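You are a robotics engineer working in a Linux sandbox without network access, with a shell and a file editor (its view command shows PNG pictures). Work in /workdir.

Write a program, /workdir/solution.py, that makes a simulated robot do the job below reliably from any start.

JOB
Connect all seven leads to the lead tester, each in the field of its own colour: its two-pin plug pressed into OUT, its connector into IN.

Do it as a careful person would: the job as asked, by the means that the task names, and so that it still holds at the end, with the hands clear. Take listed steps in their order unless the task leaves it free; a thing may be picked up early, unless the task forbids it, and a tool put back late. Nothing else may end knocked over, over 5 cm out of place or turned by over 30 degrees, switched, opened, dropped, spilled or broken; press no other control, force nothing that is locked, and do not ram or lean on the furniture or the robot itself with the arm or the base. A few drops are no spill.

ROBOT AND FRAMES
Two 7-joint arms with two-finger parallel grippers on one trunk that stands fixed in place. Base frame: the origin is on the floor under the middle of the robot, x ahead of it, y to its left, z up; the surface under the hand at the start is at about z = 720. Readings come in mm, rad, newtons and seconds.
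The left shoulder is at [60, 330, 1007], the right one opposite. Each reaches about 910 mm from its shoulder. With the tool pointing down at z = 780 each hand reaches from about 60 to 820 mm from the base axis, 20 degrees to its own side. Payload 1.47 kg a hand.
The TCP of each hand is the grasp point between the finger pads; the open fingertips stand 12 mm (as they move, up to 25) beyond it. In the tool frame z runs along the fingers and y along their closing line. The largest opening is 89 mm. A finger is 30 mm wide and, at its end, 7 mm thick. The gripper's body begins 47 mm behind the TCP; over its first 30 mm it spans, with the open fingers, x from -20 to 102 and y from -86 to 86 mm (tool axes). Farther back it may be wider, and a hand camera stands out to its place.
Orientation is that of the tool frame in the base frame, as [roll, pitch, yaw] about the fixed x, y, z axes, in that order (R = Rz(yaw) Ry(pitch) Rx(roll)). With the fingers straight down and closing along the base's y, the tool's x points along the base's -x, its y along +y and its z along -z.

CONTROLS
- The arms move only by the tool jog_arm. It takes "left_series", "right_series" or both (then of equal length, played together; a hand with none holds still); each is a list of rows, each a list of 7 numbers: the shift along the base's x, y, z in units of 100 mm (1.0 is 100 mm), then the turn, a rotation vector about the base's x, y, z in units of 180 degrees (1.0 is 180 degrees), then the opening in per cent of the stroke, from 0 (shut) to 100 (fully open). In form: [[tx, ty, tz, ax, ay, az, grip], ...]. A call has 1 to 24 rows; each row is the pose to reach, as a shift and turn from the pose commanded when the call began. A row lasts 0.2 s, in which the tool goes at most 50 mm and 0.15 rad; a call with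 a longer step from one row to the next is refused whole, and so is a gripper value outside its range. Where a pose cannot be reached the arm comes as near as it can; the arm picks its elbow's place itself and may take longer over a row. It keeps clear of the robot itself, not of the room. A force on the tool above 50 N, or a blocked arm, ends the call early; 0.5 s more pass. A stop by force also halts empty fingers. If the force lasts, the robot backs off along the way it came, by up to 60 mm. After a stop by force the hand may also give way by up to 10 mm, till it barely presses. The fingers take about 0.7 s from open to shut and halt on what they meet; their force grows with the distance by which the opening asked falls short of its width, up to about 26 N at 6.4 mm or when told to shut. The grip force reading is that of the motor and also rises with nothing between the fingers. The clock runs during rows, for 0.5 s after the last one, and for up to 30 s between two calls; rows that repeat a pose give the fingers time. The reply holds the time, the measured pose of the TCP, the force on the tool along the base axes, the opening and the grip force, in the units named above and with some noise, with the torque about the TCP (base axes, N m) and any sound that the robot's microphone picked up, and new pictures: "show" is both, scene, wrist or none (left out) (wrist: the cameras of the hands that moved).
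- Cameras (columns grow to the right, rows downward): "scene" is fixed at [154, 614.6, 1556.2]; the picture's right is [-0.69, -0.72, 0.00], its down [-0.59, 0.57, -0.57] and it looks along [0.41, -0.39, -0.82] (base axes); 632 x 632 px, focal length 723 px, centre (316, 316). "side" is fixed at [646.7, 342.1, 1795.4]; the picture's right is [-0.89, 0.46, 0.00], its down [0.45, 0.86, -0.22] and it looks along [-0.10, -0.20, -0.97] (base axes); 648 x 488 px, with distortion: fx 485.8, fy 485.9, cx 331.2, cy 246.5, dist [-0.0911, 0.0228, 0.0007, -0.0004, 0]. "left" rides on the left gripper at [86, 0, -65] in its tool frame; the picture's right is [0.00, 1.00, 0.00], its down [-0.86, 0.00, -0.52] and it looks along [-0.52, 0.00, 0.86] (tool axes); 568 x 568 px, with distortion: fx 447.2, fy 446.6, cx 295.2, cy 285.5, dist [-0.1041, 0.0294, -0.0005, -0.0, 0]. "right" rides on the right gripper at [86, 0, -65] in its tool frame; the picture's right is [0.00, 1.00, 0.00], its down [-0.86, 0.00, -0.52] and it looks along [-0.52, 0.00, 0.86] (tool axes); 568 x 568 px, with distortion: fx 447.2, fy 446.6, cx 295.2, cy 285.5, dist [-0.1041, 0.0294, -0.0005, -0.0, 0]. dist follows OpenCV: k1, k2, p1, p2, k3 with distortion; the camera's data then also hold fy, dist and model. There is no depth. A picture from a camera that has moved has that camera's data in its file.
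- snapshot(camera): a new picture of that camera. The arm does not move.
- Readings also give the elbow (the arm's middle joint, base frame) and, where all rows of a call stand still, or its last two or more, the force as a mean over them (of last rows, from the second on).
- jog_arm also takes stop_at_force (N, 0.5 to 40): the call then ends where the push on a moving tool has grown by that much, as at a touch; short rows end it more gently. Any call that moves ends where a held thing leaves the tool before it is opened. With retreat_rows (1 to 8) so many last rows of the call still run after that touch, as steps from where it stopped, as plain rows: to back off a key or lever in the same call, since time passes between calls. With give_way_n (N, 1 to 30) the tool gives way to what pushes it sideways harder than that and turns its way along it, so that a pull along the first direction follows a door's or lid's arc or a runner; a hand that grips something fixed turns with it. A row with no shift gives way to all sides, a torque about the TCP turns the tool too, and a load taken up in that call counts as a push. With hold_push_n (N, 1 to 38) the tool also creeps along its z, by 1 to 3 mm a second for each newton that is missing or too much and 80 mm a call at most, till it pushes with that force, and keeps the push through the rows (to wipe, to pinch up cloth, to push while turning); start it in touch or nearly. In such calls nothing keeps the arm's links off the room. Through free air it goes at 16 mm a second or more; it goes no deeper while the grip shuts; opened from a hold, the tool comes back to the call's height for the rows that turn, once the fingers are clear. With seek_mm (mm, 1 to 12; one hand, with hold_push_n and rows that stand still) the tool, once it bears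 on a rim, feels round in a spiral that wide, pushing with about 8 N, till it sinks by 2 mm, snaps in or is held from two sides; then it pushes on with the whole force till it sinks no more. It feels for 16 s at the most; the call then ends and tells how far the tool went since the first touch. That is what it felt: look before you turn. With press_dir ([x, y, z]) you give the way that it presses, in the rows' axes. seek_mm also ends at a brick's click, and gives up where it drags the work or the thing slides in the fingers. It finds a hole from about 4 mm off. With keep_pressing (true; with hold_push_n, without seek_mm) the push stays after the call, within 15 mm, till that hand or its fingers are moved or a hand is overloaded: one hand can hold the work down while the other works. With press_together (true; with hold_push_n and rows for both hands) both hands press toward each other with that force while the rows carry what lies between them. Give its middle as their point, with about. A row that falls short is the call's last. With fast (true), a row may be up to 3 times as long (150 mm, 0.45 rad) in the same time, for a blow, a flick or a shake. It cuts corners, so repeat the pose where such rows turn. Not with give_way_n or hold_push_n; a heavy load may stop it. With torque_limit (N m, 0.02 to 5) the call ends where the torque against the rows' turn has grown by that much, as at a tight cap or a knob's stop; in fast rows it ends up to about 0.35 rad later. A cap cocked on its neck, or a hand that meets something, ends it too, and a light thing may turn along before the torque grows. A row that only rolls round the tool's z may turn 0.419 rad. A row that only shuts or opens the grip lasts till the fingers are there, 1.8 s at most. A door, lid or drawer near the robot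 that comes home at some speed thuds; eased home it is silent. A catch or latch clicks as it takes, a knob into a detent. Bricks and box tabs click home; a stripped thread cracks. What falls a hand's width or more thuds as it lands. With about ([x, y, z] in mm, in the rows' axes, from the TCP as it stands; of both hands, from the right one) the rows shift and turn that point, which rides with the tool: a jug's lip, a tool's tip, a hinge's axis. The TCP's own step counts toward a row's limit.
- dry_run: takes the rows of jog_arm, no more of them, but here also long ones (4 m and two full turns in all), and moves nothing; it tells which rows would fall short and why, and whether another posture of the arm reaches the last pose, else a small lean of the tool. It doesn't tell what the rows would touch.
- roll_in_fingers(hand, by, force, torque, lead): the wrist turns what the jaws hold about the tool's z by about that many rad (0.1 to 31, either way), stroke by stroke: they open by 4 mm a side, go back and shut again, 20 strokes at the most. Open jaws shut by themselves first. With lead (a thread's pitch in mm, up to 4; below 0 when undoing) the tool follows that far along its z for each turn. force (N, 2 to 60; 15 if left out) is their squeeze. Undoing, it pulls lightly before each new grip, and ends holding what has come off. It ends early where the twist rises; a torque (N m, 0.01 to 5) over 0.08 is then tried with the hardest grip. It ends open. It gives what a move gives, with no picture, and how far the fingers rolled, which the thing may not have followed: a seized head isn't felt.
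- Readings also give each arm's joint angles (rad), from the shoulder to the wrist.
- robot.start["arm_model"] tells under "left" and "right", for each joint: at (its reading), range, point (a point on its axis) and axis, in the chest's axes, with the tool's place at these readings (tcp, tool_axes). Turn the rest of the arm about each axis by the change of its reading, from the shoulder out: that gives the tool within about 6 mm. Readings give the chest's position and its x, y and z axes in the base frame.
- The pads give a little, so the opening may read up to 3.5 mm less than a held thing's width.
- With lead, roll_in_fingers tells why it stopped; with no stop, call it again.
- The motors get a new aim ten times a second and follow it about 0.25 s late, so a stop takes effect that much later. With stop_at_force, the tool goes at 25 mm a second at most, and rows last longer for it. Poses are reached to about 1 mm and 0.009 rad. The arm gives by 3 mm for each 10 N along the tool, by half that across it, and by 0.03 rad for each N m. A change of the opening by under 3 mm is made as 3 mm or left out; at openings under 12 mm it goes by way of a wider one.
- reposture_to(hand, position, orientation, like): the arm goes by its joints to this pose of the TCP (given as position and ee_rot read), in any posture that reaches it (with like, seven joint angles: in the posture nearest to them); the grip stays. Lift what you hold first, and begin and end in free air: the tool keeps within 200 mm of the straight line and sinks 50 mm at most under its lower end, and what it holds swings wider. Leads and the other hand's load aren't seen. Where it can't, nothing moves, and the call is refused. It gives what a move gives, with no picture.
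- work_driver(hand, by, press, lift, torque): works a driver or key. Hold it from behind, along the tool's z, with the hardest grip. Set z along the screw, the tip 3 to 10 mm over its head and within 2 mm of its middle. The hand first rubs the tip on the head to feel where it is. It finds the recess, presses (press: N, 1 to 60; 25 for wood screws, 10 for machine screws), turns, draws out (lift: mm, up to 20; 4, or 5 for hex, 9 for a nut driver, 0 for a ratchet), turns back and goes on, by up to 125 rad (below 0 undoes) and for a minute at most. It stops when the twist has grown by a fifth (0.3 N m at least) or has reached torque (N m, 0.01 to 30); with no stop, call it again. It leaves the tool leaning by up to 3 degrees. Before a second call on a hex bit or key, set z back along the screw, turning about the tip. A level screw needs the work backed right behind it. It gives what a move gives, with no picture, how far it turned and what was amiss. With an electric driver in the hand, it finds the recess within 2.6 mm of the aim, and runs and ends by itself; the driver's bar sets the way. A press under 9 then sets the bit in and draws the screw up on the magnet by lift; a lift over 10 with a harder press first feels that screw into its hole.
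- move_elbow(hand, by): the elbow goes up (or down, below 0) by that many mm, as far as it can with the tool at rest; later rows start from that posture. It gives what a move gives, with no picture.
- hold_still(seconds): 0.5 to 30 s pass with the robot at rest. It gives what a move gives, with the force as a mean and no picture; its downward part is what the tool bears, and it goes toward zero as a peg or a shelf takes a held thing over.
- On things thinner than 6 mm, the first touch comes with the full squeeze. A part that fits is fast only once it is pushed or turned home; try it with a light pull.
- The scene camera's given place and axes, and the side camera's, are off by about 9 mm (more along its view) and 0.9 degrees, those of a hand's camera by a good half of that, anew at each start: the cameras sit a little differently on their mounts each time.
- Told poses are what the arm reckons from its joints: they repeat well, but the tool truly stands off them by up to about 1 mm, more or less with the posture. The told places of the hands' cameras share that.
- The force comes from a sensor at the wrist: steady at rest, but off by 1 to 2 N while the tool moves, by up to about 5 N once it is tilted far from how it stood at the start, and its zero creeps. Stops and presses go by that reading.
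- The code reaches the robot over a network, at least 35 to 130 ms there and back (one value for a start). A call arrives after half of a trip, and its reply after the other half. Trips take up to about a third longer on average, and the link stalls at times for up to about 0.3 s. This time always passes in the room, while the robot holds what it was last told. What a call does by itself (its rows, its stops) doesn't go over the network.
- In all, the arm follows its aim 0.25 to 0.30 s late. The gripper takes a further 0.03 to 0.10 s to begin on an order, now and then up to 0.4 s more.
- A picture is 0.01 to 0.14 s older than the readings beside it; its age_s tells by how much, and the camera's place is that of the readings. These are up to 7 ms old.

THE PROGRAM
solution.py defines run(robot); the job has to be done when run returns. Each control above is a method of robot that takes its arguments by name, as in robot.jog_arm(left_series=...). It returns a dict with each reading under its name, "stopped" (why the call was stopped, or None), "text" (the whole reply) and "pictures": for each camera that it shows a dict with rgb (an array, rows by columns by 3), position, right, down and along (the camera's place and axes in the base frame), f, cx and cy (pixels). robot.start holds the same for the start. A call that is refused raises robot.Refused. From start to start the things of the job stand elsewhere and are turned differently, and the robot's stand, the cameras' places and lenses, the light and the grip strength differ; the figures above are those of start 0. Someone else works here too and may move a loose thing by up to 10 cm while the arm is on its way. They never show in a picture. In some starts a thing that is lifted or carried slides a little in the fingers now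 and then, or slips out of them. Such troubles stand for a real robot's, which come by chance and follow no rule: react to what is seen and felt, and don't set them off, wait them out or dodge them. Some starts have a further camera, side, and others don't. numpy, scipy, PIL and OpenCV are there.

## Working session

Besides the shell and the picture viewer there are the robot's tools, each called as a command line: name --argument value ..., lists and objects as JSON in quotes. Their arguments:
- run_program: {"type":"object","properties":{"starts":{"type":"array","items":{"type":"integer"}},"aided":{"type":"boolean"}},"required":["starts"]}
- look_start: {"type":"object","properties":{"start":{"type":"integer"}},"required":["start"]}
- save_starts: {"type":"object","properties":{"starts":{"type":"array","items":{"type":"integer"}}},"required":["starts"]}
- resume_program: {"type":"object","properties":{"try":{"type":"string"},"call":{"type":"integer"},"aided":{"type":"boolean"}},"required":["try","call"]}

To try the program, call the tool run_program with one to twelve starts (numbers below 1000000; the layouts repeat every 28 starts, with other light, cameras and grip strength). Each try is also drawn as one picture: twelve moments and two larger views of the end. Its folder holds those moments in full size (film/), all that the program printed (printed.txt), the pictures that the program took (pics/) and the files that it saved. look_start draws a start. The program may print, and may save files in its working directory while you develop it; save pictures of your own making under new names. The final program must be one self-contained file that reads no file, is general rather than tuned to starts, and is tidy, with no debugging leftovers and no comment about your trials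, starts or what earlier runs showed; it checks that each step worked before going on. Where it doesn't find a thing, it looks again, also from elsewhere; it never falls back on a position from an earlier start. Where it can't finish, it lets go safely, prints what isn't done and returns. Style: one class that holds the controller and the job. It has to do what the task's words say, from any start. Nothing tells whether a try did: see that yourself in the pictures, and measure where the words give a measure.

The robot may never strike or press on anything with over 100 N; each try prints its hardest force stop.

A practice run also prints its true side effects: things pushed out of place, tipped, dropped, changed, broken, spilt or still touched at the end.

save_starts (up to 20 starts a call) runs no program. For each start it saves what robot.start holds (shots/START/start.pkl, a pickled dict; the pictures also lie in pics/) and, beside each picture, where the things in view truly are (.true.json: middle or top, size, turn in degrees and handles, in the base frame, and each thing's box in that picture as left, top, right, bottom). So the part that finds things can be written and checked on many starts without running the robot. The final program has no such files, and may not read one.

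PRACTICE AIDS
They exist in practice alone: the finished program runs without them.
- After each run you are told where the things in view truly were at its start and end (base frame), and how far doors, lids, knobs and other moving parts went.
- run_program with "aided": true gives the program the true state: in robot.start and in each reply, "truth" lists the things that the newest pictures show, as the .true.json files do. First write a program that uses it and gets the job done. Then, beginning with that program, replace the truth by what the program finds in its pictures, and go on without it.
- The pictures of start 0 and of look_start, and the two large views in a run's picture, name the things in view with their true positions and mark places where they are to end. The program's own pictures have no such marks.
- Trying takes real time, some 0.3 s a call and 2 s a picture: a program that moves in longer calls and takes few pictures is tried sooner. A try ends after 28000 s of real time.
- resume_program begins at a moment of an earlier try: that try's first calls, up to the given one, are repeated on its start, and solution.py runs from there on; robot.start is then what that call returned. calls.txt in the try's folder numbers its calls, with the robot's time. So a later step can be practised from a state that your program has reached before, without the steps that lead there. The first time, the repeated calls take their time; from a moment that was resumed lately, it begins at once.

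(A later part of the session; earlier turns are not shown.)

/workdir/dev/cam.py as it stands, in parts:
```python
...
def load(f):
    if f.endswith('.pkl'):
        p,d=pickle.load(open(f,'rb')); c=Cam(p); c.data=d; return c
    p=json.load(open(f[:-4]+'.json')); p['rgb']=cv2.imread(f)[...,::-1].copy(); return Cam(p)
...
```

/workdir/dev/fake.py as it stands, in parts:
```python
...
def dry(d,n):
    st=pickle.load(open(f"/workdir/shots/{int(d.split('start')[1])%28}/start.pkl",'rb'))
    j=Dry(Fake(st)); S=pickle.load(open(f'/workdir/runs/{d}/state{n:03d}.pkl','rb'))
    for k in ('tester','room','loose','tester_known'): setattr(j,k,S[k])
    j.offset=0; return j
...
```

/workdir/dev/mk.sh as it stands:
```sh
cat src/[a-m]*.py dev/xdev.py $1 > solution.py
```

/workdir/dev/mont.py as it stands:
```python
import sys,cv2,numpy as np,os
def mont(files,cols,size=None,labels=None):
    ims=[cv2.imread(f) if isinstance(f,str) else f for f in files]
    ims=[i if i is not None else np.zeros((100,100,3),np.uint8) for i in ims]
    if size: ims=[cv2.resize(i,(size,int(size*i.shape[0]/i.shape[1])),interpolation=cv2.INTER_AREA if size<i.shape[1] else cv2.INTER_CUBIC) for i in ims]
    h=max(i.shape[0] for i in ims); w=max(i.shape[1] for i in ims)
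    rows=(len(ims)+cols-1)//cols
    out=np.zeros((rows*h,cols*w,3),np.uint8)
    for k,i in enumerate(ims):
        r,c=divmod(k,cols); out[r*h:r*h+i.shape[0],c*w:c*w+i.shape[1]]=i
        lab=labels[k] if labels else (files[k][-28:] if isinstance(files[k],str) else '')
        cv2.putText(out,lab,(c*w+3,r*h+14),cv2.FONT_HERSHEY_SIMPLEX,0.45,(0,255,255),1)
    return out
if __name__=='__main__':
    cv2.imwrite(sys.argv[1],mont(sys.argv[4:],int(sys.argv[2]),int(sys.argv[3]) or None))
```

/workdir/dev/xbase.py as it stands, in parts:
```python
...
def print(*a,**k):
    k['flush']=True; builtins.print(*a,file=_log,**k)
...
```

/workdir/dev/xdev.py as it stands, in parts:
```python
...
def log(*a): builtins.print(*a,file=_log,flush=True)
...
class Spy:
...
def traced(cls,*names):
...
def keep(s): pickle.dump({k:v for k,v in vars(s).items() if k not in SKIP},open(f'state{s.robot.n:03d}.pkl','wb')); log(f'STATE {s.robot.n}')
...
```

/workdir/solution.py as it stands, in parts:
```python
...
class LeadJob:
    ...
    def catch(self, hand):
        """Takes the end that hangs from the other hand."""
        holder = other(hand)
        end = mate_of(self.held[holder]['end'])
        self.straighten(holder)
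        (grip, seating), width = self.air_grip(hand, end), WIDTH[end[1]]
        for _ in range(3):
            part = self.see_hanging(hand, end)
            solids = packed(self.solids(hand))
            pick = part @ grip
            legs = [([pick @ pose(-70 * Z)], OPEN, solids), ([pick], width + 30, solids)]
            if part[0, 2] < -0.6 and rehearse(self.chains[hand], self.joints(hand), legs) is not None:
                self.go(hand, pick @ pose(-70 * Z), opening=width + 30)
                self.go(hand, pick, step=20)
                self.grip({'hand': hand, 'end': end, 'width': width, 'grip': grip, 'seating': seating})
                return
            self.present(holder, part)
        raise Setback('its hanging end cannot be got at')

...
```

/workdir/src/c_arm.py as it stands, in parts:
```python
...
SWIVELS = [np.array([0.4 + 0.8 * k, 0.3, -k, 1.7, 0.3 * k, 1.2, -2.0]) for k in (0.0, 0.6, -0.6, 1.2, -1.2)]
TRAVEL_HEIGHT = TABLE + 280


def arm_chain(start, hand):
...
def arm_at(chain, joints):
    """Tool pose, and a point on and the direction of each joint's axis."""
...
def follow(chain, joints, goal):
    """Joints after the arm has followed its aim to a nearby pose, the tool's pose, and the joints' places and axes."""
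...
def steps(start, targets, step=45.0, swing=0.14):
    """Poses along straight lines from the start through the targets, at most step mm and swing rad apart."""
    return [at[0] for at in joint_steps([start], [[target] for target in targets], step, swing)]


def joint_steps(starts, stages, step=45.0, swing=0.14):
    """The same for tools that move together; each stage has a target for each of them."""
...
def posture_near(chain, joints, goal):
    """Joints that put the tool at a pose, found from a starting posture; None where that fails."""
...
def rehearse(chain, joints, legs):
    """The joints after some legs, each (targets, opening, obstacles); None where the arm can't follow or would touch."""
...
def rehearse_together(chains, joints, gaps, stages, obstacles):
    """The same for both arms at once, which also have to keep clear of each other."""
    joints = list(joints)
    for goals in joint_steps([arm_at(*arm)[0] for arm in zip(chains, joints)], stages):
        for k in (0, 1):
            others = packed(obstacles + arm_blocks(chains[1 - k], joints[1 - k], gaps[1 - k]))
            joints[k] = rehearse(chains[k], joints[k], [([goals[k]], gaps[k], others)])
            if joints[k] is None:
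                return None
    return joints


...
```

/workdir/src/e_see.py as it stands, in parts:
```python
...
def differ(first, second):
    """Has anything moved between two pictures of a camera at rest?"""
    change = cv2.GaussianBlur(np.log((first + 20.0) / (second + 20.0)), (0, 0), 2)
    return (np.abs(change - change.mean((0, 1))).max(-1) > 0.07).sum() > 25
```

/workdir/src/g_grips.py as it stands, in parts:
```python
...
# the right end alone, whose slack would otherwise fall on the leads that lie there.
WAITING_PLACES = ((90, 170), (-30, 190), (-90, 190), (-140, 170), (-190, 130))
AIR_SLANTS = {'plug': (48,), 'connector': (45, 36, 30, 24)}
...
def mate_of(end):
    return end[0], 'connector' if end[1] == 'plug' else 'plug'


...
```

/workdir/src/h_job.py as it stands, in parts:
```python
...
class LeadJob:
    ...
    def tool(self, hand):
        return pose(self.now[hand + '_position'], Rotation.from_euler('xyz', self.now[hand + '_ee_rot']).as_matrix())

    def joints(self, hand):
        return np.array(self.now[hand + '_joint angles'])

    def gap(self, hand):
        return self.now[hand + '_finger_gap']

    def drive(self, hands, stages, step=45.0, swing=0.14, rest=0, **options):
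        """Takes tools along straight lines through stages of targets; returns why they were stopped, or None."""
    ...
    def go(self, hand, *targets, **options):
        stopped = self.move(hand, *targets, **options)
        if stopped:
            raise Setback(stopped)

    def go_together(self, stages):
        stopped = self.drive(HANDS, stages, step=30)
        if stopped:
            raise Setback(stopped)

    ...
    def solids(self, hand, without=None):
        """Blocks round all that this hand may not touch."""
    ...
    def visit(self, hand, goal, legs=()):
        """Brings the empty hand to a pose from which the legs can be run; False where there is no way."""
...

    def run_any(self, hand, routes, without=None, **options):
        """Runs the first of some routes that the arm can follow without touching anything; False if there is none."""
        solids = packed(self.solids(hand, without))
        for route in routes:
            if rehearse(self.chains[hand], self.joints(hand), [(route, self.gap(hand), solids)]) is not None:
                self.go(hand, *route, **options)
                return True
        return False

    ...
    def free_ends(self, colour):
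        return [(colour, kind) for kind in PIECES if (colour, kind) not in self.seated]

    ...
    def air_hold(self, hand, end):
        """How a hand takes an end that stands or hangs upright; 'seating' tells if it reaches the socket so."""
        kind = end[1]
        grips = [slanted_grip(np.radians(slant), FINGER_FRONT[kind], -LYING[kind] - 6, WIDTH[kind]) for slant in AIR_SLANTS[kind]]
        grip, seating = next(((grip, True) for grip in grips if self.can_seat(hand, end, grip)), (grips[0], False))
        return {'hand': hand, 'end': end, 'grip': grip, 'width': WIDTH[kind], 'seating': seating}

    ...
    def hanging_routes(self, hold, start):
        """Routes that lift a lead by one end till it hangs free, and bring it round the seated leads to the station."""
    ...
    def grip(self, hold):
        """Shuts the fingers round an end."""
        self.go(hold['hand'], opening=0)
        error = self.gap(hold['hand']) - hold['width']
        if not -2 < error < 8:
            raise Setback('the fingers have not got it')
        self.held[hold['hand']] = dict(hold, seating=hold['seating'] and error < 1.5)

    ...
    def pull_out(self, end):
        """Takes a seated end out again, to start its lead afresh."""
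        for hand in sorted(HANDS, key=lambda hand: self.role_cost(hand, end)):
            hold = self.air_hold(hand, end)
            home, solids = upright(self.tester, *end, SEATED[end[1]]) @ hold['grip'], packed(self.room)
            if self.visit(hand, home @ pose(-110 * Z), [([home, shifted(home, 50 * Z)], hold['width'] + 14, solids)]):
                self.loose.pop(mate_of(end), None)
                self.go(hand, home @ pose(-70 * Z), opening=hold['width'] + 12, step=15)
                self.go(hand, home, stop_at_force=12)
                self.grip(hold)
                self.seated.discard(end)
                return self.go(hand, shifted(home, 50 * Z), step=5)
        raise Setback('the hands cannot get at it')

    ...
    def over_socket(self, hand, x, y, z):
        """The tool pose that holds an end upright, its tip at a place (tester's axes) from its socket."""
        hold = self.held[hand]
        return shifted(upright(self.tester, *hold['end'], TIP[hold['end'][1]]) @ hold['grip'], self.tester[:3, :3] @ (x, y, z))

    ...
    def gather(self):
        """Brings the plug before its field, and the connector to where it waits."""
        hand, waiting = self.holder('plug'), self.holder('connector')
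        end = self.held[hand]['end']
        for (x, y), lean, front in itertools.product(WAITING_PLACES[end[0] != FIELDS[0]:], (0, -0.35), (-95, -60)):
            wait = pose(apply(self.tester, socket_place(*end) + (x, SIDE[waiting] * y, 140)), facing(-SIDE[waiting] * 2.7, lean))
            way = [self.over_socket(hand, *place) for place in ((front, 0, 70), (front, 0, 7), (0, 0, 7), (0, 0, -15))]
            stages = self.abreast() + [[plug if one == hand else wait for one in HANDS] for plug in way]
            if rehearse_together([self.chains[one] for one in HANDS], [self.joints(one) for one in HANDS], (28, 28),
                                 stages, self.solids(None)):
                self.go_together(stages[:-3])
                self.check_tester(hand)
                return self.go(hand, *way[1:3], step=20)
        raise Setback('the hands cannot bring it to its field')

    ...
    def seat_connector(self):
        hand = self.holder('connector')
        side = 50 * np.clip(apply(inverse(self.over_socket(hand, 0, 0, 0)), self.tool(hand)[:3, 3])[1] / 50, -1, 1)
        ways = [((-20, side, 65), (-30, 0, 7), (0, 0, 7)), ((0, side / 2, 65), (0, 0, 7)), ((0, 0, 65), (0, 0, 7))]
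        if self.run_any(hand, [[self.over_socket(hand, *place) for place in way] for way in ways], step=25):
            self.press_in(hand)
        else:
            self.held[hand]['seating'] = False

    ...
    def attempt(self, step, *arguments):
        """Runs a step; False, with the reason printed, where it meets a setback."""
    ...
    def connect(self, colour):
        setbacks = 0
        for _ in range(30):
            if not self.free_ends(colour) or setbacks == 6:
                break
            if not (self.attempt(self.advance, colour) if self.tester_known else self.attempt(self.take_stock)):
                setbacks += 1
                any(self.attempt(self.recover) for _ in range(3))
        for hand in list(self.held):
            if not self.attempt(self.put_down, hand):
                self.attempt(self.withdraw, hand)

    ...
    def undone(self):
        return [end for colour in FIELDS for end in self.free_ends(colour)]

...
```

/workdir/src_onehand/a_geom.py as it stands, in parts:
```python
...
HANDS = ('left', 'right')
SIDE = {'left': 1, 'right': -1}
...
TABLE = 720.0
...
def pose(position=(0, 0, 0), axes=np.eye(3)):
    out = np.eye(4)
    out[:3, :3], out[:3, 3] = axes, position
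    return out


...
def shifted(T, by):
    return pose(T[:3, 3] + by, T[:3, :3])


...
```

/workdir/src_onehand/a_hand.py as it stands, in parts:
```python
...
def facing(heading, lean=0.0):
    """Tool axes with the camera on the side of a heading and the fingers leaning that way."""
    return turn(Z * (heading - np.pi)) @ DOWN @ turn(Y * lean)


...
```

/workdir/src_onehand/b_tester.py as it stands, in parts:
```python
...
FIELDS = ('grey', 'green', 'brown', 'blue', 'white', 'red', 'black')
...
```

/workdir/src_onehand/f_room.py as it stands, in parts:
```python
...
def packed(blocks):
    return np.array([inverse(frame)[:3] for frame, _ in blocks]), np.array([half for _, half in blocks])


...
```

```bash
cd /workdir; cat dev/trace.py dev/why.py dev/lib.py; V=3 timeout 550 python3 dev/fake.py 2>&1 | cut -c1-600
```

```text
traced(LeadJob,'locate','aim','press_in','advance','take_stock','inspect','see_hanging','present','gather','put_down','pull_out','recover','sweep')
WHY=[]
def rehearse(chain, joints, legs):
    start = arm_at(chain, joints)[0]
    for li,(targets, gap, obstacles) in enumerate(legs):
        for si,goal in enumerate(steps(start, targets)):
            before = joints
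            joints, at, links = follow(chain, joints, goal)
            if not has_arrived(chain, joints, at, goal): WHY.append(f'leg{li}.{si} reach {goal[:3,3].round()} q={joints.round(2).tolist()} err={np.abs(at-goal)[:3].max():.1f}'); return None
            if np.abs(joints - before).max() > 0.5: WHY.append(f'leg{li}.{si} jump {goal[:3,3].round()} q={joints.round(2).tolist()}'); return None
            balls=np.vstack([hand_at(goal, gap), link_balls(*links)])
            if clearance(balls, obstacles) < 0:
                k=int(np.argmin([clearance(balls,(obstacles[0][i:i+1],obstacles[1][i:i+1])) for i in range(len(obstacles[0]))]))
                b=int(np.argmin([clearance(balls[i:i+1],(obstacles[0][k:k+1],obstacles[1][k:k+1])) for i in range(len(balls))]))
                F=obstacles[0][k]; WHY.append(f'leg{li}.{si} touch {goal[:3,3].round()} block{k} at {(-F[:,:3].T@F[:,3]).round()} half {obstacles[1][k].round()} ball{b}/{len(balls)} {balls[b].round()} by {clearance(balls, obstacles):.1f}'); return None
        start = targets[-1]
    WHY.append('ok')
    return joints
import pickle,glob,sys,os,json
for f in sorted(glob.glob('/workdir/src/[a-m]*.py')): exec(compile(open(f).read(),f,'exec'))
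sys.path.insert(0,'/workdir/dev')
from mont import mont
CAMT=pose([86,0,-65],np.array([[0,1,0],[-0.8572,0,-0.515],[-0.515,0,0.8572]]).T)
def startview(s,h):
    d=pickle.load(open(f'/workdir/shots/{s}/start.pkl','rb'))
    return make_view(d['pictures'][h],h,pose(d[h+'_position'],Rotation.from_euler('xyz',d[h+'_ee_rot']).as_matrix()),d[h+'_finger_gap'],np.eye(4))
def convert(v,m):
    if 'dist' not in v: return mounted(v,m)
    t=v['told']; p={'rgb':v['rgb'],'position':t[:3,3],'right':t[:3,0],'down':t[:3,1],'along':t[:3,2],'f':v['f'][0],'fy':v['f'][1],'cx':v['c'][0],'cy':v['c'][1],'dist':v['dist']}
    w=make_view(p,v['hand'],v['tool'],v['gap'],m); w['truth']=v.get('truth'); w['name']=v['name']; return w
def save(f,rgb): cv2.imwrite(f,np.ascontiguousarray(rgb[...,::-1]))
np.set_printoptions(precision=2,suppress=True,linewidth=200)
def loadrun(d,cal=None):
    T,m=pickle.load(open((cal or d)+'/cal.pkl','rb')); vs=[]
    for f in sorted(glob.glob(d+'/v*.pkl')):
        v=pickle.load(open(f,'rb')); v['name']=os.path.basename(f)[:-4]
        if v['hand'] in HANDS: vs.append(convert(v,m[v['hand']]))
    return T,vs
def truthpose(v,colour,kind):
    tr={t['name']:t for t in v['truth']}
    t=tr.get(f'{colour} lead {kind}')
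    if t is None: return None
    a=np.radians(t['yaw']+90); d=np.array([np.cos(a),np.sin(a),0])
    if d@(np.array(t['centre'])-tr[colour+' lead']['centre'])<0: a+=np.pi
    return flat_pose(t['centre'][0],t['centre'][1],720+LYING[kind],a)
def partmask(v,T,kind,k=1,org=(0,0),shape=None):
    m=np.zeros(shape or (640*k,640*k),np.uint8)
    for sec,sq,off,mat in PIECES[kind]:
        for a,b in zip(sec[:-1],sec[1:]):
            an=np.linspace(0,2*np.pi,33); r=np.stack([np.cos(an),np.sin(an)],1); r/=np.linalg.norm(r,sq,axis=1,keepdims=True)
            p=np.vstack([np.c_[np.full(33,s[0]),r[:,0]*s[1]+off,r[:,1]*s[2]] for s in (a,b)])
            px=(project(v['pose'],apply(T,p))-org+0.5)*k-0.5
            cv2.fillConvexPoly(m,cv2.convexHull(np.round(px).astype(np.int32)),2 if mat=='brass' else 1)
    return m
def crop(v,T,kind,size=300,img=None,half=45,line=True):
    c=project(v['pose'],T[:3,3]); r=int(half*447/np.linalg.norm(T[:3,3]-v['pose'][:3,3])); k=4
    org=np.round(c-r); src=v['rgb'] if img is None else img
    im=cv2.warpAffine(src,np.array([[k,0,-org[0]*k+(k-1)/2],[0,k,-org[1]*k+(k-1)/2]]),(2*r*k,2*r*k),flags=cv2.INTER_CUBIC)
    if img is None: im=(255*(im/255.)**0.75).astype(np.uint8)
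    if line:
        m=partmask(v,T,kind,k,org,im.shape[:2]); cs,_=cv2.findContours((m>0).astype(np.uint8),cv2.RETR_LIST,cv2.CHAIN_APPROX_NONE)
        cv2.drawContours(im,cs,-1,(255,255,0),max(1,int(2*r*k/size*0.8)))
    return cv2.resize(im,(size,size),interpolation=cv2.INTER_AREA)
def tiles(ims,cols,f='/workdir/view/a.png'):
    while len(ims)%cols: ims.append(np.zeros_like(ims[0]))
    save(f,np.vstack([np.hstack(ims[i:i+cols]) for i in range(0,len(ims),cols)]))
def prep(d,cal=None,calviews=slice(8,16)):
    T,vs=loadrun(d,cal); cv=loadrun(cal)[1] if cal else vs[calviews]
    for h in HANDS:
        w=np.median(sum([panel_white(v,T) for v in cv if v['hand']==h],[]),0)
        for v in vs:
            if v['hand']==h: v['white']=w
    return T,vs
PAL={'grey':(150,150,150),'green':(0,200,0),'brown':(140,70,20),'blue':(40,80,255),'white':(255,255,255),'red':(255,0,0),'black':(0,0,0)}
def labels(v,T):
    out=np.zeros(v['rgb'].shape,np.float32)+(70,100,90)
    for c in FIELDS:
        e=sight(cl(v,T),c)['maps']; a=np.clip(e[...,:1]*0.5+0.5,0,1)*(e[...,:1]!=0); out=out*(1-a)+a*PAL[c]
    a=np.clip(e[...,1:],0,1); out=out*(1-a)+a*(255,220,0)
    return out.astype(np.uint8)
def perr(P,Q):
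    D=inverse(Q)@P
    if D[2,2]<0: D=D@pose(axes=turn(X*np.pi))
    return np.r_[D[:3,3],np.degrees(turn_vector(D))]

def cl(v,T): return v if 'evidence' in v else classify(v,T,v['white'])
016_start0 grey Lp~ Rc downL Lp | green Lp Rc [the hands cannot bring it to its field]
     leg0.0 touch [481.  54. 917.] block25 at [ 491.  -99. 1021.] half [84. 69. 75.] ball126/251 [464. -18. 955.   3.] by -8.2
     leg0.0 touch [509.  59. 917.] block25 at [ 491.  -99. 1021.] half [84. 69. 75.] ball241/251 [ 430.   44. 1098.   50.] by -3.9
     leg0.0 touch [481.  54. 917.] block25 at [ 471.  -90. 1010.] half [84. 69. 75.] ball242/251 [ 422.   43. 1054.   50.] by -15.8
 downL downR Rc Lp | brown Lp~ Rc downL Lp | blue Lp Rc | white Rc Lp | red Lp Rc | black Rc Lp [the hands cannot bring it to its field]
     leg0.0 jump [449. 269. 893.] q=[-0.42, -0.4, 0.45, 2.78, -1.63, -0.01, -1.28]
     leg0.0 jump [484. 275. 893.] q=[-0.28, -0.23, 0.3, 2.66, -1.74, 0.07, -1.22]
     leg0.0 jump [449. 269. 893.] q=[-0.42, -0.4, 0.45, 2.78, -1.63, -0.01, -1.28]
 downR downL Rc Lp [the hands cannot bring it to its field]
     leg0.0 jump [449. 269. 893.] q=[-0.42, -0.4, 0.45, 2.78, -1.63, -0.01, -1.28]
     leg0.0 jump [484. 275. 893.] q=[-0.28, -0.23, 0.3, 2.66, -1.74, 0.07, -1.22]
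     leg0.0 jump [449. 269. 893.] q=[-0.42, -0.4, 0.45, 2.78, -1.63, -0.01, -1.28]
 downR downL Rc~ Lp downR Rc [the hands cannot bring it to its field]
     leg0.0 jump [449. 269. 893.] q=[-0.68, -0.51, 0.72, 2.88, -1.15, -0.17, -1.68]
     leg0.0 reach [484. 275. 893.] q=[-0.65, -0.28, 0.65, 2.64, -1.77, -0.03, -1.14] err=2.6
     leg0.0 jump [449. 269. 893.] q=[-0.68, -0.51, 0.72, 2.88, -1.15, -0.17, -1.68]
 downL downR Lc~ Rp downL Lc downL pull Lp [the hand cannot lift it]
     leg0.6 reach [ 534.  336. 1118.] q=[0.22, 0.57, -0.52, 0.85, -2.86, -1.65, 0.0] err=0.9
     leg0.6 reach [ 534.  336. 1118.] q=[0.22, 0.57, -0.52, 0.85, -2.86, -1.65, 0.0] err=0.9
 downL Rp~ Lc downR Rp downL pull Lp [the hand cannot lift it]
     leg0.6 reach [ 534.  336. 1118.] q=[0.22, 0.57, -0.52, 0.85, -2.86, -1.65, 0.0] err=0.9
     leg0.6 reach [ 534.  336. 1118.] q=[0.22, 0.57, -0.52, 0.85, -2.86, -1.65, 0.0] err=0.9
 downL Rc~ downR FAILED TROUBLE (418, 'left', array([ 412.,  -70., 1012.]), [0.92, 0.91, -0.27, 0.59, -2.93, -1.65, 0.94]) 18s
016_start1 grey Rc~ Lp downR Rc [the hands cannot bring it to its field]
     leg0.0 touch [456.  84. 960.] block26 at [ 439.  -71. 1012.] half [84. 69. 75.] ball182/251 [ 399.   21. 1061.    5.] by -2.4
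     leg0.0 touch [480.  67. 943.] block26 at [ 486.  -79. 1016.] half [84. 69. 75.] ball242/251 [ 420.   53. 1080.   50.] by -16.8
     leg0.0 touch [456.  84. 960.] block26 at [ 429.  -67. 1007.] half [84. 69. 75.] ball182/251 [ 399.   21. 1061.    5.] by -3.0
 downL downR Rc Lp downR Rc | green Lp Rc [the hands cannot bring it to its field]
     leg0.0 touch [455.  67. 917.] block26 at [ 469.  -87. 1021.] half [84. 69. 75.] ball126/251 [440.  -5. 955.   3.] by -9.0
     leg0.0 touch [483.  73. 917.] block26 at [ 469.  -87. 1021.] half [84. 69. 75.] ball241/251 [ 404.   56. 1098.   50.] by -4.3
     leg0.0 touch [455.  67. 917.] block26 at [ 449.  -78. 1010.] half [84. 69. 75.] ball242/251 [ 396.   54. 1054.   50.] by -18.7
 downL downR Lp~ Rc downL Lp | brown Lp Rc | blue Lp Rc | white Rc Lp | red Lp Rc | black Rp Lc downL Lc
016_start2 grey Rc Lp | green Lp Rc | brown Lp~ Rc downL Lp | blue Lp Rc | white Rc Lp | red Lp~ Rc downL Lp [the hands cannot bring it to its field]
     leg0.0 jump [450. 185. 894.] q=[-0.65, -0.47, 0.88, 2.79, -1.17, -0.18, -1.63]
     leg0.0 jump [485. 184. 894.] q=[-0.51, -0.2, 0.73, 2.58, -1.71, 0.02, -1.2]
     leg0.0 jump [450. 185. 894.] q=[-0.65, -0.47, 0.88, 2.79, -1.17, -0.18, -1.63]
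 downR downL Rc Lp [the hands cannot bring it to its field]
     leg0.0 jump [450. 185. 894.] q=[-0.65, -0.47, 0.88, 2.79, -1.17, -0.18, -1.63]
     leg0.0 jump [485. 184. 894.] q=[-0.51, -0.2, 0.73, 2.58, -1.71, 0.02, -1.2]
     leg0.0 jump [450. 185. 894.] q=[-0.65, -0.47, 0.88, 2.79, -1.17, -0.18, -1.63]
 downR downL Rc~ Lp downR Rc [the hands cannot bring it to its field]
     leg0.0 jump [450. 185. 894.] q=[0.15, -0.27, 0.12, 2.71, -1.66, 0.14, -1.28]
     leg0.0 jump [485. 184. 894.] q=[0.24, -0.15, 0.01, 2.59, -1.71, 0.15, -1.27]
     leg0.0 jump [450. 185. 894.] q=[0.15, -0.27, 0.12, 2.71, -1.66, 0.14, -1.28]
 downL downR Rc Lp [the hands cannot bring it to its field]
     leg0.0 jump [450. 185. 894.] q=[-0.65, -0.47, 0.88, 2.79, -1.17, -0.18, -1.63]
     leg0.0 jump [485. 184. 894.] q=[-0.51, -0.2, 0.73, 2.58, -1.71, 0.02, -1.2]
     leg0.0 jump [450. 185. 894.] q=[-0.65, -0.47, 0.88, 2.79, -1.17, -0.18, -1.63]
 downR downL Rc~ Lp downR Rc [the hands cannot bring it to its field]
     leg0.0 jump [450. 185. 894.] q=[0.15, -0.27, 0.12, 2.71, -1.66, 0.14, -1.28]
     leg0.0 jump [485. 184. 894.] q=[0.24, -0.15, 0.01, 2.59, -1.71, 0.15, -1.27]
     leg0.0 jump [450. 185. 894.] q=[0.15, -0.27, 0.12, 2.71, -1.66, 0.14, -1.28]
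 downL downR Lp~ Rc downL Lp [the hands cannot bring it to its field]
     leg0.0 jump [450. 185. 894.] q=[-0.65, -0.47, 0.88, 2.79, -1.17, -0.18, -1.63]
     leg0.0 jump [485. 184. 894.] q=[-0.51, -0.2, 0.73, 2.58, -1.71, 0.02, -1.2]
     leg0.0 jump [450. 185. 894.] q=[-0.65, -0.47, 0.88, 2.79, -1.17, -0.18, -1.63]
 downR downL FAILED 24s | black Rc Lp [the hands cannot bring it to its field]
     leg0.0 jump [451. 233. 894.] q=[-0.75, -0.48, 0.81, 2.87, -1.09, -0.31, -1.86]
     leg0.0 jump [486. 232. 894.] q=[-0.41, -0.18, 0.5, 2.55, -2.05, -0.03, -1.0]
     leg0.0 jump [451. 233. 894.] q=[-0.75, -0.48, 0.81, 2.87, -1.09, -0.31, -1.86]
 downR downL Rp~ Lc downR Rp downL Lc 6s
016_start3 grey Rp~ Lc downR Rp | green Lp Rc | brown Lc~ Rp downL Lc | blue Lp Rc | white Rc Lp | red Lp~ Rc downL Lp | black Rc Lp
```

View /workdir/start0/pics/000_scene.png

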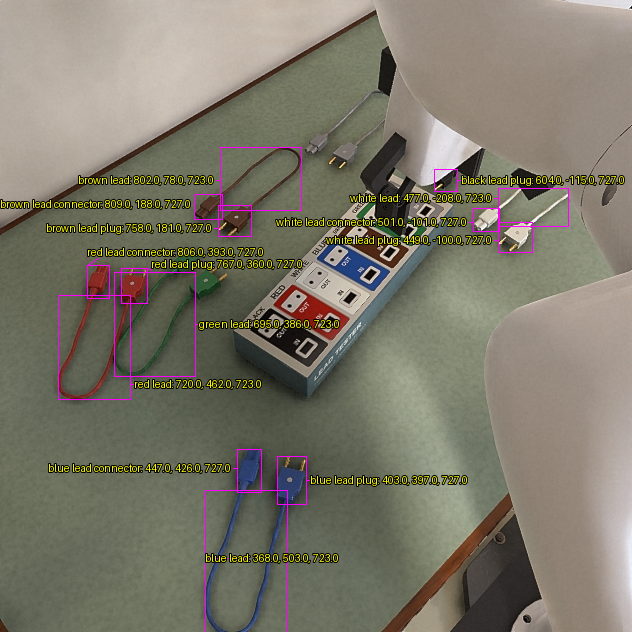

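```bash
cd /workdir; python3 - <<'E'
import re
def sub(f,a,b):
    s=open(f).read(); assert s.count(a)==1,(f,a,s.count(a)); open(f,'w').write(s.replace(a,b))
sub('src/e_see.py',"> 0.07).sum() > 25","> 0.2).sum() > 25")
sub('src/g_grips.py',"WAITING_PLACES = ((90, 170), (-30, 190), (-90, 190), (-140, 170), (-190, 130))",
 "WAITING_PLACES = ((90, 230), (-30, 230), (-90, 230), (-140, 200), (-190, 160), (-220, 100))")
sub('src/h_job.py',"for (x, y), lean, front in itertools.product(WAITING_PLACES[end[0] != FIELDS[0]:], (0, -0.35), (-95, -60)):",
 "for (x, y), lean, front in itertools.product(WAITING_PLACES[end[0] != FIELDS[0]:], (0, -0.35), (-80, -30)):")
sub('src/h_job.py',"(x, SIDE[waiting] * y, 140))","(x, SIDE[waiting] * y, 160))")
sub('src/h_job.py',"""            if self.visit(hand, home @ pose(-110 * Z), [([home, shifted(home, 50 * Z)], hold['width'] + 14, solids)]):
                self.loose.pop(mate_of(end), None)
                self.go(hand, home @ pose(-70 * Z), opening=hold['width'] + 12, step=15)
                self.go(hand, home, stop_at_force=12)
                self.grip(hold)
                self.seated.discard(end)
                return self.go(hand, shifted(home, 50 * Z), step=5)
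""","""            for route in self.hanging_routes(hold, home):
                if self.visit(hand, home @ pose(-110 * Z), [([home] + route, hold['width'] + 14, solids)]):
                    self.loose.pop(mate_of(end), None)
                    self.go(hand, home @ pose(-70 * Z), opening=hold['width'] + 12, step=15)
                    self.go(hand, home, stop_at_force=12)
                    self.grip(hold)
                    self.seated.discard(end)
                    self.go(hand, route[0], step=5)
                    return self.go(hand, *route[1:], step=30)
""")
E
V=2 timeout 550 python3 dev/fake.py 2>&1 | cut -c1-400 | head -60
```

```text
016_start0 grey Lp~ Rc downL Lp | green Lp Rc | brown Lp~ Rc downL Lp | blue Lp Rc | white Rc Lp | red Lp Rc | black Rc Lp [the hands cannot bring it to its field]
     leg0.0 jump [464. 272. 893.] q=[-0.35, -0.32, 0.38, 2.72, -1.7, 0.03, -1.23]
     leg0.0 jump [513. 280. 893.] q=[-0.2, -0.13, 0.21, 2.56, -1.76, 0.1, -1.23]
 downR downL Rc Lp [the hands cannot bring it to its field]
     leg0.0 jump [464. 272. 893.] q=[-0.35, -0.32, 0.38, 2.72, -1.7, 0.03, -1.23]
     leg0.0 jump [513. 280. 893.] q=[-0.2, -0.13, 0.21, 2.56, -1.76, 0.1, -1.23]
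 downR downL Rc~ Lp downR Rc [the hands cannot bring it to its field]
     leg0.0 reach [464. 272. 893.] q=[-0.85, -0.48, 0.84, 2.79, -1.35, -0.19, -1.49] err=2.2
     leg0.0 jump [513. 280. 893.] q=[-0.38, -0.13, 0.38, 2.56, -1.77, 0.08, -1.22]
 downL downR Lc Rp downL pull Lp Rc [the hands cannot bring it to its field]
     leg0.0 jump [464. 272. 893.] q=[0.28, -0.31, -0.22, 2.74, -1.7, 0.21, -1.31]
     leg0.0 jump [513. 280. 893.] q=[0.34, -0.13, -0.32, 2.57, -1.75, 0.16, -1.27]
 downL downR Lc~ Rp downL Lc 22s
016_start1 grey Rc~ Lp downR Rc | green Lp Rc | brown Lp Rc | blue Lp Rc | white Rc Lp | red Lp Rc | black Rp Lc
016_start2 grey Rc Lp | green Lp Rc | brown Lp~ Rc downL Lp | blue Lp Rc | white Rc Lp | red Lp~ Rc downL Lp [the hands cannot bring it to its field]
     leg0.0 reach [465. 185. 894.] q=[-0.79, -0.43, 0.98, 2.68, -1.45, -0.18, -1.37] err=1.7
     leg0.0 jump [515. 184. 894.] q=[-0.31, -0.07, 0.53, 2.49, -1.7, 0.1, -1.27]
 downR downL Rc Lp [the hands cannot bring it to its field]
     leg0.0 reach [465. 185. 894.] q=[-0.79, -0.43, 0.98, 2.68, -1.45, -0.18, -1.37] err=1.7
     leg0.0 jump [515. 184. 894.] q=[-0.31, -0.07, 0.53, 2.49, -1.7, 0.1, -1.27]
 downR downL Rc~ Lp downR Rc [the hands cannot bring it to its field]
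     leg0.0 jump [465. 185. 894.] q=[0.19, -0.22, 0.07, 2.66, -1.69, 0.14, -1.27]
     leg0.0 jump [515. 184. 894.] q=[0.32, -0.06, -0.1, 2.5, -1.71, 0.14, -1.29]
 downL downR Rc Lp [the hands cannot bring it to its field]
     leg0.0 reach [465. 185. 894.] q=[-0.79, -0.43, 0.98, 2.68, -1.45, -0.18, -1.37] err=1.7
     leg0.0 jump [515. 184. 894.] q=[-0.31, -0.07, 0.53, 2.49, -1.7, 0.1, -1.27]
 downR downL Rc~ Lp downR Rc [the hands cannot bring it to its field]
     leg0.0 jump [465. 185. 894.] q=[0.19, -0.22, 0.07, 2.66, -1.69, 0.14, -1.27]
     leg0.0 jump [515. 184. 894.] q=[0.32, -0.06, -0.1, 2.5, -1.71, 0.14, -1.29]
 downL downR Lp~ Rc downL Lp [the hands cannot bring it to its field]
     leg0.0 reach [465. 185. 894.] q=[-0.79, -0.43, 0.98, 2.68, -1.45, -0.18, -1.37] err=1.7
     leg0.0 jump [515. 184. 894.] q=[-0.31, -0.07, 0.53, 2.49, -1.7, 0.1, -1.27]
 downR downL FAILED 26s | black Rc Lp [the hands cannot bring it to its field]
     leg0.0 jump [466. 233. 894.] q=[-0.94, -0.49, 0.97, 2.8, -1.16, -0.36, -1.77]
     leg0.0 jump [516. 232. 894.] q=[-0.33, -0.08, 0.4, 2.48, -1.94, 0.01, -1.14]
 downR downL Rp~ Lc downR Rp downL Lc 7s
016_start3 grey Rp~ Lc downR Rp | green Lp Rc | brown Lc~ Rp downL Lc | blue Lp Rc | white Rc Lp | red Lp~ Rc downL Lp | black Rc Lp
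```

```bash
cd /workdir; cat > dev/k11.py <<'E'
exec(open('/workdir/dev/fake.py').read().split("if __name__")[0])
j=dry('016_start2',37); 
print(j.chains['left']['range'])
ch=j.chains['left']
for end in (('red','plug'),('black','plug'),('black','connector')):
  j.held={'left':j.air_hold('left',end)}
  for sw in (0,0.5,-0.5,-1.0):
    st=pose((390,145,910),facing(-2.8,-0.27))
    q=posture_near(ch,np.array([0.4+0.8*sw,0.3,-sw,1.7,0.3*sw,1.2,-2.0]),st)
    if q is None: print(end,sw,'none'); continue
    for h in (70,25):
        qq=q.copy(); tr=[]
        for g in steps(st,[j.over_socket('left',*p) for p in ((-80,0,h),(-80,0,7),(0,0,7),(0,0,-15))],15,0.05):
            b=qq; qq,at,_=follow(ch,qq,g); tr.append(np.r_[qq,np.abs(qq-b).max(),np.abs(at-g)[:3].max()])
        tr=np.array(tr); np.set_printoptions(precision=2)
        print(end,sw,h,'q0',q[[0,2,4,5]],'maxjump %.2f err %.1f'%tuple(tr[:,7:].max(0)),'q6min %.2f'%tr[:,5].min(),'end',qq)
E
python3 dev/k11.py; python3 -c "
import pickle,numpy as np
t=pickle.load(open('dev/testers.pkl','rb')); print(type(t)); 
for k in (range(28)): T=t[k]; print(k,T[:2,3].round(),round(np.degrees(np.arctan2(T[1,0],T[0,0]))),end='; ')"
```

```text
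[[-3.1  3.1]
 [-2.   2.1]
 [-3.1  3.1]
 [-0.1  3.2]
 [-3.1  3.1]
 [-1.7  3.1]
 [-3.1  3.1]]
('red', 'plug') 0 70 q0 [ 0.51  0.09 -0.28  0.73] maxjump 0.29 err 0.1 q6min 0.08 end [-0.06  0.27  0.32  2.33 -2.23  0.27 -0.78]
('red', 'plug') 0 25 q0 [ 0.51  0.09 -0.28  0.73] maxjump 0.28 err 0.2 q6min 0.16 end [-0.02  0.26  0.28  2.32 -2.24  0.26 -0.77]
('red', 'plug') 0.5 70 q0 [ 1.02 -0.41 -0.52  0.8 ] maxjump 0.18 err 0.1 q6min 0.10 end [ 0.62  0.28 -0.35  2.27 -2.4   0.14 -0.48]
('red', 'plug') 0.5 25 q0 [ 1.02 -0.41 -0.52  0.8 ] maxjump 0.21 err 0.1 q6min 0.11 end [ 0.61  0.28 -0.35  2.27 -2.39  0.14 -0.49]
('red', 'plug') -0.5 70 q0 [0.02 0.59 0.01 0.7 ] maxjump 0.15 err 0.0 q6min -0.49 end [-1.77 -0.62  2.03  2.58 -0.45 -0.49 -2.14]
('red', 'plug') -0.5 25 q0 [0.02 0.59 0.01 0.7 ] maxjump 0.20 err 0.1 q6min -0.51 end [-1.74 -0.67  1.98  2.56 -0.55 -0.51 -2.03]
('red', 'plug') -1.0 70 q0 [-0.38  0.98  0.4   0.76] maxjump 0.17 err 0.1 q6min -0.46 end [-1.9  -0.5   2.25  2.6  -0.09 -0.46 -2.52]
('red', 'plug') -1.0 25 q0 [-0.38  0.98  0.4   0.76] maxjump 0.19 err 0.1 q6min -0.46 end [-1.88 -0.51  2.23  2.6  -0.12 -0.46 -2.48]
('black', 'plug') 0 70 q0 [ 0.51  0.09 -0.28  0.73] maxjump 0.54 err 0.4 q6min -0.03 end [-0.04  0.24  0.2   2.32 -2.48  0.19 -0.59]
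('black', 'plug') 0 25 q0 [ 0.51  0.09 -0.28  0.73] maxjump 0.39 err 0.2 q6min 0.07 end [-0.07  0.25  0.22  2.32 -2.47  0.2  -0.6 ]
('black', 'plug') 0.5 70 q0 [ 1.02 -0.41 -0.52  0.8 ] maxjump 0.22 err 0.2 q6min 0.05 end [ 0.63  0.28 -0.43  2.27 -2.77  0.11 -0.15]
('black', 'plug') 0.5 25 q0 [ 1.02 -0.41 -0.52  0.8 ] maxjump 0.26 err 0.2 q6min 0.06 end [ 0.58  0.27 -0.39  2.27 -2.74  0.11 -0.2 ]
('black', 'plug') -0.5 70 q0 [0.02 0.59 0.01 0.7 ] maxjump 0.20 err 0.1 q6min -0.56 end [-1.98 -0.53  2.15  2.63 -0.36 -0.56 -2.38]
('black', 'plug') -0.5 25 q0 [0.02 0.59 0.01 0.7 ] maxjump 0.22 err 0.1 q6min -0.58 end [-1.93 -0.58  2.06  2.62 -0.48 -0.58 -2.25]
('black', 'plug') -1.0 70 q0 [-0.38  0.98  0.4   0.76] maxjump 0.38 err 0.2 q6min -0.55 end [-2.09 -0.46  2.3   2.64 -0.18 -0.54 -2.58]
('black', 'plug') -1.0 25 q0 [-0.38  0.98  0.4   0.76] maxjump 0.29 err 0.2 q6min -0.54 end [-2.06 -0.47  2.27  2.64 -0.22 -0.54 -2.55]
('black', 'connector') 0 70 q0 [ 0.51  0.09 -0.28  0.73] maxjump 0.30 err 0.2 q6min -0.81 end [-1.64 -0.81  1.84  2.8  -0.5  -0.81 -2.03]
('black', 'connector') 0 25 q0 [ 0.51  0.09 -0.28  0.73] maxjump 0.50 err 1.9 q6min -0.11 end [ 0.06  0.1   0.16  2.54 -2.63  0.31 -0.36]
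('black', 'connector') 0.5 70 q0 [ 1.02 -0.41 -0.52  0.8 ] maxjump 0.19 err 0.1 q6min 0.23 end [ 0.9   0.13 -0.66  2.52 -2.73  0.27 -0.18]
('black', 'connector') 0.5 25 q0 [ 1.02 -0.41 -0.52  0.8 ] maxjump 0.22 err 0.1 q6min 0.23 end [ 0.8   0.12 -0.55  2.53 -2.71  0.27 -0.21]
('black', 'connector') -0.5 70 q0 [0.02 0.59 0.01 0.7 ] maxjump 0.23 err 0.2 q6min -0.73 end [-1.76 -0.57  2.04  2.84 -0.21 -0.73 -2.4 ]
('black', 'connector') -0.5 25 q0 [0.02 0.59 0.01 0.7 ] maxjump 0.20 err 0.2 q6min -0.75 end [-1.72 -0.63  1.99  2.83 -0.29 -0.75 -2.31]
('black', 'connector') -1.0 70 q0 [-0.38  0.98  0.4   0.76] maxjump 0.48 err 1.6 q6min -0.72 end [-1.86 -0.49  2.18  2.84 -0.07 -0.72 -2.57]
('black', 'connector') -1.0 25 q0 [-0.38  0.98  0.4   0.76] maxjump 0.31 err 0.5 q6min -0.72 end [-1.85 -0.49  2.17  2.84 -0.08 -0.72 -2.55]
<class 'dict'>
0 [587. 146.] 8; 1 [550. 172.] 12; 2 [557.  87.] -2; 3 [666.  33.] 0; 4 [624.  -9.] 4; 5 [606.  74.] -16; 6 [601. 113.] -4; 7 [609.  64.] 4; 8 [571.  48.] 0; 9 [592. 120.] 8; 10 [593.  66.] 6; 11 [552.  47.] 8; 12 [601.  78.] 12; 13 [543.  81.] 12; 14 [564.  84.] 8; 15 [602. 114.] -6; 16 [575.  75.] 16; 17 [636.  37.] 4; 18 [561. 115.] 6; 19 [605. 117.] -4; 20 [577.   7.] -10; 21 [644.  94.] -14; 22 [572.  88.] -10; 23 [676. 287.] -28; 24 [591.  67.] -16; 25 [640.  84.] -6; 26 [601. -28.] 0; 27 [623.  46.] -2; 
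```

```bash
cd /workdir; cat > dev/ed.py <<'E'
def sub(f,a,b,n=1):
    s=open(f).read(); assert s.count(a)==n,(f,a,s.count(a)); open(f,'w').write(s.replace(a,b))
J='/workdir/src/h_job.py'; C='/workdir/src/c_arm.py'; G='/workdir/src/g_grips.py'; S='/workdir/src/e_see.py'; R='/workdir/src/f_room.py'; T='/workdir/src/b_tester.py'
E
python3 - <<'E'
exec(open('dev/ed.py').read())
sub(C,"joint_steps([arm_at(*arm)[0] for arm in zip(chains, joints)], stages):","joint_steps([arm_at(*arm)[0] for arm in zip(chains, joints)], stages, *GENTLE):")
sub(C,"TRAVEL_HEIGHT = TABLE + 280\n","TRAVEL_HEIGHT = TABLE + 280\nGENTLE = (16.0, 0.09)\n")
sub(J,"self.drive(HANDS, stages, step=30)","self.drive(HANDS, stages, *GENTLE)")
sub(J,"""    def run_any(self, hand, routes, without=None, **options):""","""    def run_any(self, hand, routes, step=45.0, swing=0.14):""")
sub(J,"""        solids = packed(self.solids(hand, without))
        for route in routes:
            if rehearse(self.chains[hand], self.joints(hand), [(route, self.gap(hand), solids)]) is not None:
                self.go(hand, *route, **options)
""","""        solids = packed(self.solids(hand))
        for route in routes:
            legs = [(steps(self.tool(hand), route, step, swing), self.gap(hand), solids)]
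            if rehearse(self.chains[hand], self.joints(hand), legs) is not None:
                self.go(hand, *route, step=step, swing=swing)
""")
sub(J,"(0, -0.35), (-80, -30)):","(0, -0.35), (70, 25)):")
sub(J,"for (x, y), lean, front in","for (x, y), lean, z in")
sub(J,"((front, 0, 70), (front, 0, 7), (0, 0, 7), (0, 0, -15))","((-80, 0, z), (-80, 0, 7), (0, 0, 7), (0, 0, -15))")
sub(J,"return self.go(hand, *way[1:3], step=20)","return self.go(hand, *way[1:3], step=GENTLE[0])")
sub(J,"for way in ways], step=25):","for way in ways], *GENTLE):")
E
V=2 timeout 550 python3 dev/fake.py 2>&1 | cut -c1-400 | head -60
```

```text
016_start0 grey Lp~ Rc downL Lp | green Lp Rc | brown Lp~ Rc downL Lp | blue Lp Rc | white Rc Lp | red Lp Rc | black Rc Lp
016_start1 grey Rc~ Lp downR Rc | green Lp Rc | brown Lp Rc | blue Lp Rc | white Rc Lp | red Lp Rc | black Rp Lc
016_start2 grey Rc Lp | green Lp Rc | brown Lp~ Rc downL Lp | blue Lp Rc | white Rc Lp | red Lp~ Rc downL Lp | black Rc Lp
016_start3 grey Rp~ Lc downR Rp | green Lp Rc | brown Lc~ Rp downL Lc | blue Lp Rc | white Rc Lp | red Lp~ Rc downL Lp | black Rc Lp
```

```bash
cd /workdir; cat >> dev/xdev.py <<'E'
def print(*a): log('PRINT',*a); builtins.print(*a)
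def scene(j,cam='scene'):
    r=j.robot.snapshot(camera=cam)['pictures'][cam]['rgb']; pickle.dump({'rgb':cv2.resize(r,(640,640))},open(f'v{j.robot.n:03d}_s.pkl','wb'))
E
cat > dev/trace.py <<'E'
traced(LeadJob,'locate','aim','press_in','advance','take_stock','inspect','see_hanging','present','gather','put_down','pull_out','recover','sweep','grip','catch')
E
cat > dev/sum.py <<'E'
import sys,glob,re,os
for d in sorted(glob.glob(f'/workdir/runs/{sys.argv[1]}_start*'),key=lambda d:int(d.split('start')[1])):
    if not os.path.exists(d+'/log.txt'): print(d,'no log'); continue
    L=open(d+'/log.txt').read().split('\n'); out=[]; n=0; last=''; cur=''
    for l in L:
        m=re.match(r'\s+#(\d+) ',l)
        if m: n=int(m[1])
        m=re.search(r't=(\d+) real=\S+/(\d+)',l)
        if m: last=f'sim {m[1]} real {m[2]}'
        if l.startswith('>advance') and cur!=l: cur=l; out.append(f' | {l.split()[1]}@{n}')
        if l.startswith('>aim'): m=re.search(r'plan\((\w)\w+ (\w)\w+(~?)',l); out.append(' '+m[1].upper()+m[2]+m[3]+('t' if re.search('w=1[45]',l) else ''))
        if l.startswith('>catch'): out.append(' ^')
        if l.startswith('>present'): out.append('p')
        if l.startswith('>locate'): out.append(' loc')
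        if l.startswith('>put_down'): out.append(' down'+l.split()[1][0].upper())
        if l.startswith('>pull_out'): out.append(' PULL')
        if l.startswith('>sweep'): out.append(' sweep')
        if l.startswith('PRINT') and 'setback:' in l: out.append(f' [{n}:'+l.split('setback: ')[1].replace('stopped in row','row')[:60]+']')
        if 'first touch' in l and 'heard: snap' not in l: out.append(f' <nosnap {n}>')
        if 'heard: snap' in l: out.append('+')
        elif 'heard:' in l: out.append(f" <{n} {l.split('heard: ')[1][:12]}>")
        if l.startswith('>inspect'): out.append(' INSPECT')
        if l.startswith('Traceback'): out.append(' CRASH')
        if l.startswith('END'): out.append(' '+l)
    s=''.join(out); s=re.sub(r'( \[\d+:the hands cannot get at it\]){2,}',r'\1*',s)
    print(os.path.basename(d),last,n,'calls',s[:int(os.environ.get('W',1500))],'\n')
E
cat > dev/full.py <<'E'
_con=LeadJob.connect
def connect(s,colour):
    todo=s.free_ends(colour); _con(s,colour)
    if todo: scene(s)
LeadJob.connect=connect
def run(robot):
    j=LeadJob(Spy(robot))
    try:
        for c in FIELDS: j.connect(c)
        j.attempt(j.inspect)
        for h in HANDS: j.attempt(j.park,h)
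    except Exception: log(traceback.format_exc())
    keep(j); log('END',j.undone())
E
sed -i 's/setbacks == 6/setbacks == 4/' src/h_job.py; sh dev/mk.sh dev/full.py; python3 -c "import ast;ast.parse(open('solution.py').read())"
```

```text
(no output)
```

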